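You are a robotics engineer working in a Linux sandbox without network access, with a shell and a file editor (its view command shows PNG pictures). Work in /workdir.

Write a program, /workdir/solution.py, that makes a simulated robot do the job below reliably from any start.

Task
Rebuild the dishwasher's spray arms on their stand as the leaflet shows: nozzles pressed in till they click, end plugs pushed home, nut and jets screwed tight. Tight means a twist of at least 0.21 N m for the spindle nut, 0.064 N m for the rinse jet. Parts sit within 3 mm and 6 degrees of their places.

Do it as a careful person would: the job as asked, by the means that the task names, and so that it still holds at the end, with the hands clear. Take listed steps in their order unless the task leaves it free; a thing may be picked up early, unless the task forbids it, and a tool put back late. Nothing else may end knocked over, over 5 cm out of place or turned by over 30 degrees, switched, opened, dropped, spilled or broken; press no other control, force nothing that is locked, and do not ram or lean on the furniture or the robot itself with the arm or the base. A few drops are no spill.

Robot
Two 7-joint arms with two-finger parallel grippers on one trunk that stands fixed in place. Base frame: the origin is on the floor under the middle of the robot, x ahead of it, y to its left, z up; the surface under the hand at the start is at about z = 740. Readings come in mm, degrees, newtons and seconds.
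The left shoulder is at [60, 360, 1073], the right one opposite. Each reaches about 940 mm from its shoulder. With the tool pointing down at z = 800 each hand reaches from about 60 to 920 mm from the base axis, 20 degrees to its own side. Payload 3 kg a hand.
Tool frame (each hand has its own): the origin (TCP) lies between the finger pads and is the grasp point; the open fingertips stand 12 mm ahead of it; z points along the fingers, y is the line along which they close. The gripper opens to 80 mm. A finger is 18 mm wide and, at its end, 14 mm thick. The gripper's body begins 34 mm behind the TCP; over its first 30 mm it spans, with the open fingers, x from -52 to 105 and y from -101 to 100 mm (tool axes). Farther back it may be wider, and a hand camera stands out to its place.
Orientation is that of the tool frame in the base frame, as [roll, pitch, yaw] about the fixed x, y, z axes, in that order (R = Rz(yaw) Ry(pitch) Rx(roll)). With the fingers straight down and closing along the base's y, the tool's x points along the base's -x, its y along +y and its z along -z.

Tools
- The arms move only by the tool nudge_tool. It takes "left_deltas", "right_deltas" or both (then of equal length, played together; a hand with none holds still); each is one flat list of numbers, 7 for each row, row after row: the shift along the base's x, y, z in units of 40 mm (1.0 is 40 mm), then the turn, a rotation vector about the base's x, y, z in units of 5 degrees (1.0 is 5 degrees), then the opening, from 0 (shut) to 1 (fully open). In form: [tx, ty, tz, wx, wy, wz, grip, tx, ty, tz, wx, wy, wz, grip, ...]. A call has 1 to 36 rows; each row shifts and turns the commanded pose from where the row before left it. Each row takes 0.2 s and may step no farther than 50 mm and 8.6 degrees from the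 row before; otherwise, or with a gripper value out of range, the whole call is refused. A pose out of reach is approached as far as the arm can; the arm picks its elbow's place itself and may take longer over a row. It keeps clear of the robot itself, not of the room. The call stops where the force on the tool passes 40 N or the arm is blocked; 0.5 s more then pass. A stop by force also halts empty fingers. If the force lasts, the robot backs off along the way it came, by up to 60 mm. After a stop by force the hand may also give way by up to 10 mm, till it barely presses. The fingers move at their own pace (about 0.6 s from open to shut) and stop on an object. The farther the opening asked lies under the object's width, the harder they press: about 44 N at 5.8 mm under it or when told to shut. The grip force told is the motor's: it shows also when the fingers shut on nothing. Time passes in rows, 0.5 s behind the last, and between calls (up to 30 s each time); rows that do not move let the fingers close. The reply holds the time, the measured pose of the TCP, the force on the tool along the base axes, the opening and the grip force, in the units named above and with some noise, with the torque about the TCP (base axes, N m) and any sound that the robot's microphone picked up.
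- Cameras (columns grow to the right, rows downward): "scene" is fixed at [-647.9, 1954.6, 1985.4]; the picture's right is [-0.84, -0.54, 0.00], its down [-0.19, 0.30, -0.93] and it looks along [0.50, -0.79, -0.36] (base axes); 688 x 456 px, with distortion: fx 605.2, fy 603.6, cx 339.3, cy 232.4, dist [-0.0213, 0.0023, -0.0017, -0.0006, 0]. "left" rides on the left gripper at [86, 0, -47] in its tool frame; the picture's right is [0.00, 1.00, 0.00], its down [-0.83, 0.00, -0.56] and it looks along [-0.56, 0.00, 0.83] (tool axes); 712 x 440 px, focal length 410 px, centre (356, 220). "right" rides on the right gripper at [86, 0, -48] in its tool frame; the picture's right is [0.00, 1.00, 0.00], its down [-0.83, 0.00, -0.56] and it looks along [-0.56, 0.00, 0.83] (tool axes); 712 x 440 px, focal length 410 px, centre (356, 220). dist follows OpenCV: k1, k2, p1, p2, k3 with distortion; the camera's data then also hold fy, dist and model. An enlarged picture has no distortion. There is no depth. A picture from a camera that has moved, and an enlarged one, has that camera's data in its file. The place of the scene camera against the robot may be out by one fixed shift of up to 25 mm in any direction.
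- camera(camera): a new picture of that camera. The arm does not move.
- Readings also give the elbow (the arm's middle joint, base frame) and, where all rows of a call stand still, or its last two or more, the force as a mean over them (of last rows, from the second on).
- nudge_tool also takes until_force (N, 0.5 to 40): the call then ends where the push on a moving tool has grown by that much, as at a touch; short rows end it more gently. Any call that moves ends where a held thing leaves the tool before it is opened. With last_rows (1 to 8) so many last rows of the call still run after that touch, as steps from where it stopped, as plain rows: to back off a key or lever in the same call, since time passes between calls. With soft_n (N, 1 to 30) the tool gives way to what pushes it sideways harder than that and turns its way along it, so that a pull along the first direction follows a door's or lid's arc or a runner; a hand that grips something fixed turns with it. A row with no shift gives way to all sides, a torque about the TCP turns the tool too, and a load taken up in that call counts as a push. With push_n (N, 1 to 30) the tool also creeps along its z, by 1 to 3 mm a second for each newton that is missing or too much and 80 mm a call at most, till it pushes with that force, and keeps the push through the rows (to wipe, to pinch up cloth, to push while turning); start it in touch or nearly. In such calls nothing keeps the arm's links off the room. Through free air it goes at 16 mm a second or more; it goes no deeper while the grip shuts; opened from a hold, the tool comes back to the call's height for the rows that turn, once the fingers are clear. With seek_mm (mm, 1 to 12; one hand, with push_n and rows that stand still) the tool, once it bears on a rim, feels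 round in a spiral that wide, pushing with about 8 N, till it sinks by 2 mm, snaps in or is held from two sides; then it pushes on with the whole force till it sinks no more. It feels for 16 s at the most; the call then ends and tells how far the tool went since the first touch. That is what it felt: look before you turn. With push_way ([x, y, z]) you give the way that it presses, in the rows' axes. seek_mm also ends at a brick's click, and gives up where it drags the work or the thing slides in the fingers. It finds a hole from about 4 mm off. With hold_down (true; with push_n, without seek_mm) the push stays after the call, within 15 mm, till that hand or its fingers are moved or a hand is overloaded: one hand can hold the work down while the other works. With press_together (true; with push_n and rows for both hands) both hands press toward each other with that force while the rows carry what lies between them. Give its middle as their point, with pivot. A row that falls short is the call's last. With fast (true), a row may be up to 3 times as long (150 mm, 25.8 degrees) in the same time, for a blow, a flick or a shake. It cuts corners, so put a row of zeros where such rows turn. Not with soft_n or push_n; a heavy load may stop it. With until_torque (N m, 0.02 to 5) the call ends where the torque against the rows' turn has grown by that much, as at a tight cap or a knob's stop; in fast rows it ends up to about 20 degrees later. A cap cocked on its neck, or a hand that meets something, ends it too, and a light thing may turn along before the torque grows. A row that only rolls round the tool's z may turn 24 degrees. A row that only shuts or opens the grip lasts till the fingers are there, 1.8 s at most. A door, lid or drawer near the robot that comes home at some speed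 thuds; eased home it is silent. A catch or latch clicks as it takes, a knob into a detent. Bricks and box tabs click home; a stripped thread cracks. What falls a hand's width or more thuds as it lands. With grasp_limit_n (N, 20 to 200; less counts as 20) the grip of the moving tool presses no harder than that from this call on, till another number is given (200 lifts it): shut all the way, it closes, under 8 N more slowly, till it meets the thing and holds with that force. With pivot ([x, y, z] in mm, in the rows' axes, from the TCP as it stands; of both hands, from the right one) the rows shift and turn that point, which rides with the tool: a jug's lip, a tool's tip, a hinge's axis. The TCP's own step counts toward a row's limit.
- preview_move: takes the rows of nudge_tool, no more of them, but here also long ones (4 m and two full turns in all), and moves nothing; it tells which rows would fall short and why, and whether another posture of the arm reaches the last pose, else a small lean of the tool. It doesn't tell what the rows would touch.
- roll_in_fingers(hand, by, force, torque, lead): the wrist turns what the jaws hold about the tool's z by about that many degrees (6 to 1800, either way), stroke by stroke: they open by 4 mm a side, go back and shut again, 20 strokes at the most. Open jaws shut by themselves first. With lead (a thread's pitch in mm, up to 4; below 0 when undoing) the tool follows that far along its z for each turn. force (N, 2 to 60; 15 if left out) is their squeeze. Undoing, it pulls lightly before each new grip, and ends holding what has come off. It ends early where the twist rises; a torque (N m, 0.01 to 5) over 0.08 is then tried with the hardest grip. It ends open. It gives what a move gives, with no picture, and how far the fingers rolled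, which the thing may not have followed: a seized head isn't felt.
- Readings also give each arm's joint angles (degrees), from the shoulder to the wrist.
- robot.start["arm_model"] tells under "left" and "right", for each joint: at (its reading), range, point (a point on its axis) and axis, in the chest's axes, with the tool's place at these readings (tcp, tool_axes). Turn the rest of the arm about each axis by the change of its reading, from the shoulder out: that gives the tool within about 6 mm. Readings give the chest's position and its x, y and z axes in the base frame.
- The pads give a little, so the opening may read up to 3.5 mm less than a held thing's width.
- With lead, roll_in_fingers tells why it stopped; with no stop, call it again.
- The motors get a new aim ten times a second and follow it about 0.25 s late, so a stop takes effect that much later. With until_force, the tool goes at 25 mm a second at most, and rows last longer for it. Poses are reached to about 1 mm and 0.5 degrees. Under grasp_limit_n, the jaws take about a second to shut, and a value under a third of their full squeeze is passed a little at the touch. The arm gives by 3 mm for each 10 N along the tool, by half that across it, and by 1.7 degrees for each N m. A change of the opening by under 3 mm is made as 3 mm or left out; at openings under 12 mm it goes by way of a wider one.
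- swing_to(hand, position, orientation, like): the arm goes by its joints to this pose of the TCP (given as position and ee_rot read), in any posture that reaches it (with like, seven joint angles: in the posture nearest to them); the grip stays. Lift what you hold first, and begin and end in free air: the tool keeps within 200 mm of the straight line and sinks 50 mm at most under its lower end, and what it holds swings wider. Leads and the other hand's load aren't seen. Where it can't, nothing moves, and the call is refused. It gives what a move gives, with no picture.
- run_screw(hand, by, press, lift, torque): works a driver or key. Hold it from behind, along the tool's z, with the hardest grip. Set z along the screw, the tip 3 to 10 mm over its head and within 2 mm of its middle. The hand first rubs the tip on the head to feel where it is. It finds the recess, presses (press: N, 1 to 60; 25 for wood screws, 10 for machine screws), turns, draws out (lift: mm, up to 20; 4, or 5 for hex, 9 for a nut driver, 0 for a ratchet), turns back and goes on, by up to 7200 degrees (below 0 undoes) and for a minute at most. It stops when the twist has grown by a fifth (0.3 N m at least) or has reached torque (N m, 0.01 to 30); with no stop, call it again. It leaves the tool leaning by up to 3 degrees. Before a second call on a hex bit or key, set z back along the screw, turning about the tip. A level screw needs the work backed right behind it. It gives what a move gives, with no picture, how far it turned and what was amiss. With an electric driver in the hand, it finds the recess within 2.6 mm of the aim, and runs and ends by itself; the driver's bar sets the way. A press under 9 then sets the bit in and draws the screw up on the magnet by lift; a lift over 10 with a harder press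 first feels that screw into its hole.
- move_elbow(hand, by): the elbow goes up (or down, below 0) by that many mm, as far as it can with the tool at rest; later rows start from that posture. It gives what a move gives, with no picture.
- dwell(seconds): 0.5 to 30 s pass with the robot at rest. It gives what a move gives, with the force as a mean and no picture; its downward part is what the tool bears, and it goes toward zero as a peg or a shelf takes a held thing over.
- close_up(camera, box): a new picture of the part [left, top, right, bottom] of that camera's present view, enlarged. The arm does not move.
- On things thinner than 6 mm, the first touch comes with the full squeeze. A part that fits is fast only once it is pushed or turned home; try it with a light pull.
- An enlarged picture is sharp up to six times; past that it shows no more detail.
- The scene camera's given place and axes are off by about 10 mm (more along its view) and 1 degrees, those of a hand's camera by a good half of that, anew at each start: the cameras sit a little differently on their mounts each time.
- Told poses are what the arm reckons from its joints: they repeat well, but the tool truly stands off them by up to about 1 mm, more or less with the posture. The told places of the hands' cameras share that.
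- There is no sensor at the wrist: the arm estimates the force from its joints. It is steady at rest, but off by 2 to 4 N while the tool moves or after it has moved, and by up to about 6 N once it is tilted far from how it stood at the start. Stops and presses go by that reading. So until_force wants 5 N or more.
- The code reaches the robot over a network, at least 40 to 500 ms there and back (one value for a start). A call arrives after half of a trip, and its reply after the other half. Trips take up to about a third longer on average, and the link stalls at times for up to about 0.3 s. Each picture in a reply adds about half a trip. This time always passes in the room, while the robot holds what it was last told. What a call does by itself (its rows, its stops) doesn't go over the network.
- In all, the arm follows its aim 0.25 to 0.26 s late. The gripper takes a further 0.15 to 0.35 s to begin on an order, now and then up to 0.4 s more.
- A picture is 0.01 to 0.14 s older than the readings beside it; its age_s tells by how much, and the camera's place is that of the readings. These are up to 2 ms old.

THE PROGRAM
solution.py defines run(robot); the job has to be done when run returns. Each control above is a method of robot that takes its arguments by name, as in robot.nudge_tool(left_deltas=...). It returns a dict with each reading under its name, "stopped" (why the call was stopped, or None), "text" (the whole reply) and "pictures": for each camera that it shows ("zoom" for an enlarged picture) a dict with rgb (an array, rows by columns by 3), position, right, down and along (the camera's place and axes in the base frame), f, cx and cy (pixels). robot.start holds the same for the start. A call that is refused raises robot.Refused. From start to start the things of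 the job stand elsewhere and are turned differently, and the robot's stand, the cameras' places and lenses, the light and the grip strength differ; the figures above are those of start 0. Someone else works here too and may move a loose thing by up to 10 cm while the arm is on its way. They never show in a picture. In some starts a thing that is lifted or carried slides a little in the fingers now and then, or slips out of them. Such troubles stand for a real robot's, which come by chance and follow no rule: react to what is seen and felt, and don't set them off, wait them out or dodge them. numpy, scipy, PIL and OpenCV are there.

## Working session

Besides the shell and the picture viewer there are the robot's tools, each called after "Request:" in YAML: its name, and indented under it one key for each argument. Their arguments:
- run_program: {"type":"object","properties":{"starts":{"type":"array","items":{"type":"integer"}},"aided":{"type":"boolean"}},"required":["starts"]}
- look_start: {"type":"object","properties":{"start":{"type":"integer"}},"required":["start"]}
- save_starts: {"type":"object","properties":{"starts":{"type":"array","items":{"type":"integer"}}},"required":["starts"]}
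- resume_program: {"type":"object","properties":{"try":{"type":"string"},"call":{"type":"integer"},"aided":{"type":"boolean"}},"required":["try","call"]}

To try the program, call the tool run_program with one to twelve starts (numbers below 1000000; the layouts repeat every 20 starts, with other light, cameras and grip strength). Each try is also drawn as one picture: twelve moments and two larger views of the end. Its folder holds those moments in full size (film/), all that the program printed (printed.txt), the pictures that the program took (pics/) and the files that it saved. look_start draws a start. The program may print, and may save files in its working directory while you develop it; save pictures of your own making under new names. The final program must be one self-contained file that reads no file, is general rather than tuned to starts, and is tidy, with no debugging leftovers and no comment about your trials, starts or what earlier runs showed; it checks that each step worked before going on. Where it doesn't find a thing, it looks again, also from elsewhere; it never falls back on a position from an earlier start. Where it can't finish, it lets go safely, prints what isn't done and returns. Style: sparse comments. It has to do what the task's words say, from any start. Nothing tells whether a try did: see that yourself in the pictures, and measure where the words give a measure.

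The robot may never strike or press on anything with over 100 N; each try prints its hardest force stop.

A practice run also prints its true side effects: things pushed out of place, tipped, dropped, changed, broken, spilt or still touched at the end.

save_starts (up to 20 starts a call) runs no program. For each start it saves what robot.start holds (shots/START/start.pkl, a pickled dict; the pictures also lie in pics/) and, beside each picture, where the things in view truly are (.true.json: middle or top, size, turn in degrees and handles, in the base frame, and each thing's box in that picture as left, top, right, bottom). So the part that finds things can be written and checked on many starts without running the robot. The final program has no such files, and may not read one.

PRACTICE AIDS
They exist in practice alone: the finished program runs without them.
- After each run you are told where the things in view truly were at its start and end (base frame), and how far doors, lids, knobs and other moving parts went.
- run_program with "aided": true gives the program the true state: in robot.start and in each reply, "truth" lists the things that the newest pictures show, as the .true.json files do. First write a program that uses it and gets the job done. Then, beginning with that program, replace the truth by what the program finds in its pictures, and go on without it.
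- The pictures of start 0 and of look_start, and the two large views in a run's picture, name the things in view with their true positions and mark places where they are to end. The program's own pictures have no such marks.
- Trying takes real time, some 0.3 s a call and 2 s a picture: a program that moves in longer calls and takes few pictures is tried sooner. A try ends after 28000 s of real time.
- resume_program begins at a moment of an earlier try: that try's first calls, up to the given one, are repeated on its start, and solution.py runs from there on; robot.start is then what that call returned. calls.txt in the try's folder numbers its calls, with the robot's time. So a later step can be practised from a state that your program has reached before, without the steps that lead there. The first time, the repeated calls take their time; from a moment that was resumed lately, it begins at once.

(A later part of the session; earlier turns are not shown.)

```bash
cd /workdir; cat src/g_crew.py; cat dev/hooks.py dev/m1.py dev/build.sh dev/lg dev/ev dev/off.py dev/res.py dev/vw.py
```

```text
# ---------------------------------------------------------------- moving about and looking

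SURVEY = ((510, 380, 31), (660, 350, 18), (600, 100, -20), (620, 100, 8), (510, 110, 29))
FRINGES = ((400, 130, 40), (400, 420, 40), (560, 560, 30), (720, 480, 0), (720, 200, -10))


def around(point, size):
    return point + grid((size,) * 3, size)


def aloft(tool, points):
    """The tool pose, raised till its points would clear the stand wherever that has been moved to."""
    return tool.shifted(EZ * max(0, TABLE + SPINDLE_TOP + 15 - tool(points)[:, 2].min()))


class Crew:
    """The two arms and what they know of the bench."""

    def __init__(self, robot):
        self.robot, self.site = robot, Site()
        self.arms = [Arm(robot, 'right'), Arm(robot, 'left')]
        self.planner = Planner(self.arms, self.site)
        self.stand = self.site.things[0]

    def route(self, arm, start, goal, load=None, margin=15):
        """Up, across and down, clear of everything known."""
        terrain, points = self.site.terrain(but=load and load[0]), arm.outline(load)
        way = [start] + arm.glide(start, goal)
        top = float(max(p.p[2] + margin - terrain.headroom(p(points), margin) for p in way))
        if norm((goal.p - start.p)[:2]) > 150:
            top = max(top, *(aloft(p, points).p[2] for p in way if p.p[2] < 1000), 0)
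        over, above = (Pose((*p.p[:2], max(top, p.p[2])), p.R) for p in (start, goal))
        up, down = straight(start, over, 35) + [over], [above] + straight(above, goal, 30)
        return (up if top > start.p[2] else []) + arm.glide(over, above) + (down if top > goal.p[2] else [])

    def park(self, arm):
        if not arm.parked:
            arm.fly(self.route(arm, arm.aim, Pose((*arm.aim.p[:2], max(arm.aim.p[2], 940)), arm.aim.R)), settle=0)
            arm.fly(self.route(arm, arm.aim, arm.home), settle=0)

    def travel(self, arm, goal, margin=15):
        self.park(self.arms[arm is self.arms[0]])
        arm.fly(self.route(arm, arm.aim, goal, arm.load, margin))

    def nearest_arm(self, point):
        return min(self.arms, key=lambda arm: norm(arm.pivots[0] - point) + 0.2 * norm(arm.pose.p - point))

    def gaze(self, arm, point, yaw, pitch, distance):
        """Takes a picture with the point in its middle, from the nearest stance that the arm can take."""
        changes = sorted(itertools.product(range(-120, 121, 30), range(0, -61, -10)), key=lambda c: abs(c[0]) / 10 - c[1])
        stances = [stance(arm.bearing(point) + yaw + more_yaw, pitch + more_pitch) for more_yaw, more_pitch in changes]
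        poses = [Pose(point - R @ (MOUNT.p + distance * MOUNT.R[:, 2]), R) for R in stances]
        terrain = self.site.terrain()
        for pose, room in zip(poses, arm.solve(poses)[1]):
            if room > 8 and terrain.headroom(pose(arm.outline()), 15) > 12:
                self.travel(arm, pose)
                return arm.look()
        raise Trouble('found no place to look from')

    def scan(self, arm, places=SURVEY):
        views = []
        arm.opening = 80.0
        for x, y, pitch in places:
            self.travel(arm, Pose((x, arm.sign * y, 1060), stance(0, pitch)))
            views.append(arm.look())
        if arm.cast is None:
            arm.cast = np.median([v.cast for v in views], 0)
        for view in views:
            view.cast = arm.cast
        return views

    def spot_stand(self, view):
        """The stand's pose as a camera sees it whose mount isn't known yet."""
        for guess in [self.stand.pose] * bool(self.stand.pose) + [None]:
            guess = guess or (guesses([view], self.stand.kind, Pose(), TABLE, BENCH, 1) or [Pose()])[0]
            pose = home_in([view], STAND, guess, (24, 24, 24), 4, 3)
            pose, merit = fit([view], STAND, pose, (3, 3, 3, 1, 1, 1), 1.5)
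            if merit > 0.5:
                return pose

    def calibrate(self, arm, views):
        best = np.inf
        for _ in range(4):
            seen = next(filter(None, map(self.spot_stand, views[::-1])), None)
            if not seen:
                views = self.scan(arm)
                continue
            self.stand.place(Pose((*seen.p[:2], TABLE), rz(seen.yaw)))
            middle, views, poses = seen.p * (1, 1, 0) + EZ * (TABLE + 25), [], []
            for yaw, pitch, distance in ((0, -15, 270), (-65, 0, 250), (65, 0, 250), (0, 15, 290)):
                views.append(self.gaze(arm, middle, yaw, pitch, distance))
                poses.append(self.spot_stand(views[-1]))
            if all(poses):
                mount, pose, scatter = find_mount(views, poses)
                log('mount', arm.side, MOUNT.gap(mount), ps(pose), scatter)
                if scatter < best:
                    best, arm.mount = scatter, mount
                    self.stand.place(pose)
                if scatter < 1.25:
                    break
        if best > 2:
            raise Trouble('could not see the stand well enough to trust the cameras')

    def survey(self):
        views = []
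        for arm in self.arms:
            arm.move(Pose((*arm.aim.p[:2], 1060), arm.aim.R))
        for arm in self.arms:
            own = self.scan(arm)
            self.calibrate(arm, own)
            for view in own:
                view.camera = view.tool @ arm.mount
            views += own
        self.park(self.arms[1])
        self.refresh(views)

    def sight(self, thing, views, spread=4.0):
        """Checks a resting thing against pictures and notes its pose. Gives whether it is there (None: not in view)."""
        pose, merit = max((self.site.settle(views, thing, guess, spread) for guess in thing.kind.rockings(thing.pose)),
                          key=lambda found: found[1] or 0)
        log('sight', views[0].n, thing.name, thing.pose.gap(pose), merit and round(merit, 2))
        DRAW.append((views[0].n, thing.name, pose.p, pose.R))
        if merit is None:
            return None
        if merit > SURE:
            thing.place(pose)
        return bool(merit > SURE)

    def sight_near(self, view, point, but=None):
        for thing in self.site.things:
            if thing.present and thing is not but and not thing.host:
                if np.linalg.norm(thing.pose(thing.shape.cloud) - point, axis=1).min() < 70:
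                    self.sight(thing, [view])

    def refresh(self, views, wanted=None, region=BENCH, least=SURE):
        """Brings what is known in line with new pictures. A wanted thing is looked for in any way that it can lie."""
        doubted = []
        for thing in self.site.things:
            if thing.present and not thing.host and thing.shape is not LEAFLET:
                core = thing.pose(thing.kind.core)
                plain = [v for v in views if v.shows(core, self.site.bodies(but=thing)).mean() > 0.6]
                if plain and not self.sight(thing, plain):
                    doubted.append(thing)
        for thing in doubted:
            thing.lost = True
        for kind in map(KINDS.get, STOCK):
            sought = bool(wanted) and kind is wanted.kind
            self.site.find(views, kind, not wanted, region, least if sought or not wanted else 0.6)
        for thing in doubted:
            thing.lost = False

    def search(self, thing, views=()):
        """Looks for a lost thing: round its last place from several sides, then all over the bench."""
        views = list(views)
        if thing.pose:
            last, reach = thing.middle, 130 + thing.shape.radius
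            last[2] = min(last[2], FLOORS[0])
            region = np.maximum(last[:2] - reach, BENCH[0]), np.minimum(last[:2] + reach, BENCH[1])
            arm = next((arm for arm in self.arms if arm.load), None) or self.nearest_arm(last)
            arm.opening = 0.0 if arm.load else 80.0
            for yaw in (0, 60, -60):
                views.append(self.gaze(arm, last, yaw, 15, 350))
                self.refresh(views, thing, region, SURE + 0.12)
                if not thing.lost:
                    return
        if not any(arm.load for arm in self.arms):
            for places, least in ((SURVEY, SURE + 0.1), (FRINGES, SURE + 0.1), (SURVEY, SURE)):
                self.refresh([view for arm in self.arms for view in self.scan(arm, places)], thing, least=least)
                if not thing.lost:
                    return
        raise Trouble(f'could not find the {thing.name}')
# ---- dev hooks
import pickle, time, os, traceback
np.set_printoptions(suppress=True, linewidth=220, precision=2)
LOG = open('log.txt', 'w') if not os.environ.get('OFFLINE') else None
STATE = dict(n=0, t=0, views=0, truth=None)
def log(*a):
    print(f"[{STATE['n']} {STATE['t']:.0f}s]", *a, file=LOG, flush=True)
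def ps(P):
    return f"{np.round(P.p,1)} z{np.round(P.R[:,2],3)} yaw {P.yaw:.1f}"
class Spy:
    def __init__(s, r): s.r = r; s.start = r.start; s.Refused = r.Refused
    def __getattr__(s, name):
        def call(**k):
            STATE['n'] += 1
            r = getattr(s.r, name)(**k)
            STATE['t'] = r.get('time', STATE['t']); STATE['truth'] = r.get('truth', STATE['truth'])
            if name not in ('camera', 'close_up'):
                hs = [h for h in ('left', 'right') if h + '_deltas' in k or k.get('hand') == h]
                extra = [l for l in r['text'].split('\n') if not l.startswith(('left_', 'right_', 'chest', 'time', 'left joints', 'right joints'))]
                log('  .', name, {a: (len(b) // 7 if a.endswith('deltas') else b) for a, b in k.items()},
                    *[f"{r[h+'_position']} {r[h+'_ee_rot']} F{r[h+'_wrist_force']} T{r[h+'_wrist_torque']} w{r[h+'_width']} g{r[h+'_grasp_force']} q{[round(x) for x in r[h+'_joint angles']]}" for h in hs if h + '_position' in r], *extra)
            return r
        return call
_look = Arm.look
def look(self, points=None):
    v = _look(self, points)
    v.n = STATE['n']; v.side = self.side; v.width = self.width
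    if LOG: pickle.dump(dict(side=self.side, jpg=cv2.imencode('.jpg', v.rgb, [cv2.IMWRITE_JPEG_QUALITY, 97])[1], f=v.f, cx=v.centre[0] + .5, cy=v.centre[1] + .5, tool=(v.tool.p, v.tool.R), mount=(self.mount.p, self.mount.R), width=self.width, truth=STATE['truth']), open(f'v{v.n:04d}.pkl', 'wb'))
    return v
Arm.look = look
DRAW = []
def dump(job, name):
    ix = {id(t): k for k, t in enumerate(job.site.things)}
    P = lambda p: p and (p.p, p.R)
    pickle.dump(dict(n=STATE['n'], start={k: v for k, v in job.robot.start.items() if k not in ('pictures', 'truth')}, things=[(t.name, P(t.local), ix.get(id(t.host)), t.lost) for t in job.site.things],
                     seats=[[(ix.get(id(s.part)), s.done) for s in g] for g in job.steps], arms=[(P(a.mount), a.cast, P(a.aim), a.opening) for a in job.arms]), open(f's{STATE["n"]:04d}_{name}.pkl', 'wb'))
    pickle.dump(DRAW, open('draw.pkl', 'wb'))
def restore(job, d):
    for t, (_, p, h, lost) in zip(job.site.things, d['things']): t.host, t.local, t.lost = None if h is None else job.site.things[h], p and Pose(*p), lost
    STATE['n'] = d['n']
    for k, g in enumerate(job.steps):
        for j, s in enumerate(g):
            if 'seats' in d: p, s.done = d['seats'][k][j]; s.part = None if p is None else job.site.things[p]
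            elif s.host.pose:
                s.part = next((t for t in job.site.all(s.kind) if t.host and norm(t.pose.p - s.pose.p) < 5), None); s.done = bool(s.part)
    for a, (m, c, aim, o) in zip(job.arms, d['arms']): a.mount, a.cast, a.aim, a.opening = Pose(*m), c, Pose(*aim), o
def truth(*names):
    log('TRUTH', [(t['name'], t['centre'], t['yaw'], t['tilt']) for t in STATE['truth'] or [] if any(n in t['name'] for n in names)])
RESUME = None
def begin(robot):
    spy = Spy(robot)
    if RESUME: spy.start = RESUME['start']
    job = Job(spy)
    if RESUME:
        restore(job, RESUME)
        for a in job.arms: a.note(robot.start)
    return job
def run(robot):
    job = begin(robot)
    try:
        if not RESUME: job.survey(); dump(job, 'survey')
        for seats in job.steps: job.do_step(seats)
        job.check_plugs()
    except Exception:
        log(traceback.format_exc())
    dump(job, 'end')
    job.withdraw()
    log('UNDONE', [seat.kind.name for seats in job.steps for seat in seats if not seat.done])
#!/bin/bash
# build.sh main.py : src + hooks + main
cd /workdir; (for f in src/*.py; do cat $f; echo; echo; done; cat dev/hooks.py; cat $1) > solution.py; python3 -m py_compile solution.py
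#!/bin/bash
# lg run [from-call] : log without plain moves
awk -v from=${2:-0} '{n=substr($1,2)+0} /^\[/{on=(n>=from)} on' /workdir/runs/$1/log.txt | grep -v "  \. nudge_tool {'[a-z]*_deltas': [0-9]*} .*[0-9]\]\( head pan.*\)\?$" | grep -v "preview_move.*reach.*every\|^    [~^ ]*$" | sed 's/ head pan, tilt: \[[^]]*\]//; s/np.float64//g; s/array//g' | cut -c1-${W:-260}
#!/usr/bin/env python3
# ev run : jumps of things in the truth, slips, troubles
import sys,glob,pickle,re,numpy as np
for run in sys.argv[1:]:
    print('==',run)
    for l in open(f'/workdir/runs/{run}/log.txt',errors='ignore'):
        m=re.match(r'\[(\d+) (\d+)s\]',l)
        if not m: continue
        if 'left the tool' in l and 'TROUBLE' not in l or 'thud' in l or 'passed its limit' in l and 'TROUBLE' not in l:
            print(' ',m[0],re.sub(r' F\[.*?\] T\[.*?\]','',l[len(m[0]):].strip())[:230])
        elif 'found ' in l and 'TROUBLE' not in l and int(m[1])>60: print(' ',l.strip()[:120])
os_=__import__('os'); os_.environ['OFFLINE']='1'
exec(open('/workdir/dev/lib.py').read()); exec(open('/workdir/dev/hooks.py').read())
class Fake:
    Refused=ValueError
    def __init__(s,st): s.start=pickle.load(open(f'/workdir/shots/{st%20}/start.pkl','rb'))
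def getjob(run,n=None):
    fs=sorted(glob.glob(f'/workdir/runs/{run}/s0*.pkl')+glob.glob(f'/workdir/runs/{run}/s1*.pkl'))
    f=[f for f in fs if n is None or int(os.path.basename(f)[1:5])<=n][-1]
    job=Job(Fake(int(run.split('start')[1].split('_')[0])))
    d=pickle.load(open(f,'rb'))
    if d['things'][1][0]=='leaflet':
        T=d['things']; T[1:4]=[T[2],T[3],T[1]]
        if T[3][1] and (T[3][1][0][0]<750): T[3]=('leaflet',(vec(T[0][1][0][0]+320,0,740),np.eye(3)),None,False)
    restore(job,d)
    for a in job.arms: a.pose=a.aim
    return job
def open_seats(job,key):
    return [s for g in job.steps for s in g if s.kind is KINDS[key] and not s.part]
import sys,glob,pickle,base64,os,subprocess
run,n,main=sys.argv[1],int(sys.argv[2]),sys.argv[3]
d=pickle.load(open(sorted(glob.glob(f'/workdir/runs/{run}/s{n:04d}_*.pkl'))[0],'rb'))
if 'start' not in d:
    st=pickle.load(open(f"/workdir/shots/{int(run.split('start')[1].split('_')[0])}/start.pkl",'rb')); d['start']={k:v for k,v in st.items() if k not in('pictures','truth')}
subprocess.run(['/workdir/dev/build.sh',main])
open('/workdir/solution.py','a').write(f"import base64\nRESUME = pickle.loads(base64.b64decode({base64.b64encode(pickle.dumps(d))!r}))\n")
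exec(open('/workdir/dev/lib.py').read())
run=sys.argv[1]; cols=int(sys.argv[2]); sc=float(sys.argv[3]); ns=nums(run)
sel=[]
for a in sys.argv[4:]:
    if '-' in a: lo,hi=map(int,a.split('-')); sel+=[n for n in ns if lo<=n<=hi]
    else: sel.append(int(a))
try: D=pickle.load(open(f'/workdir/runs/{run}/draw.pkl','rb'))
except Exception: D=[]
K={k.name:k for k in KINDS.values()}; ims=[]
for n in sel:
    v=loadv(run,n); im=draw(v,[(K[d[1]].shape,Pose(d[2],d[3])) for d in D if d[0]==n and not os.environ.get('RAW')])[::-1,::-1].copy()
    cv2.putText(im,str(n),(8,425),0,1.1,(255,255,0),2); ims.append(im)
mont(ims,cols,sc=sc,flip=False)
```

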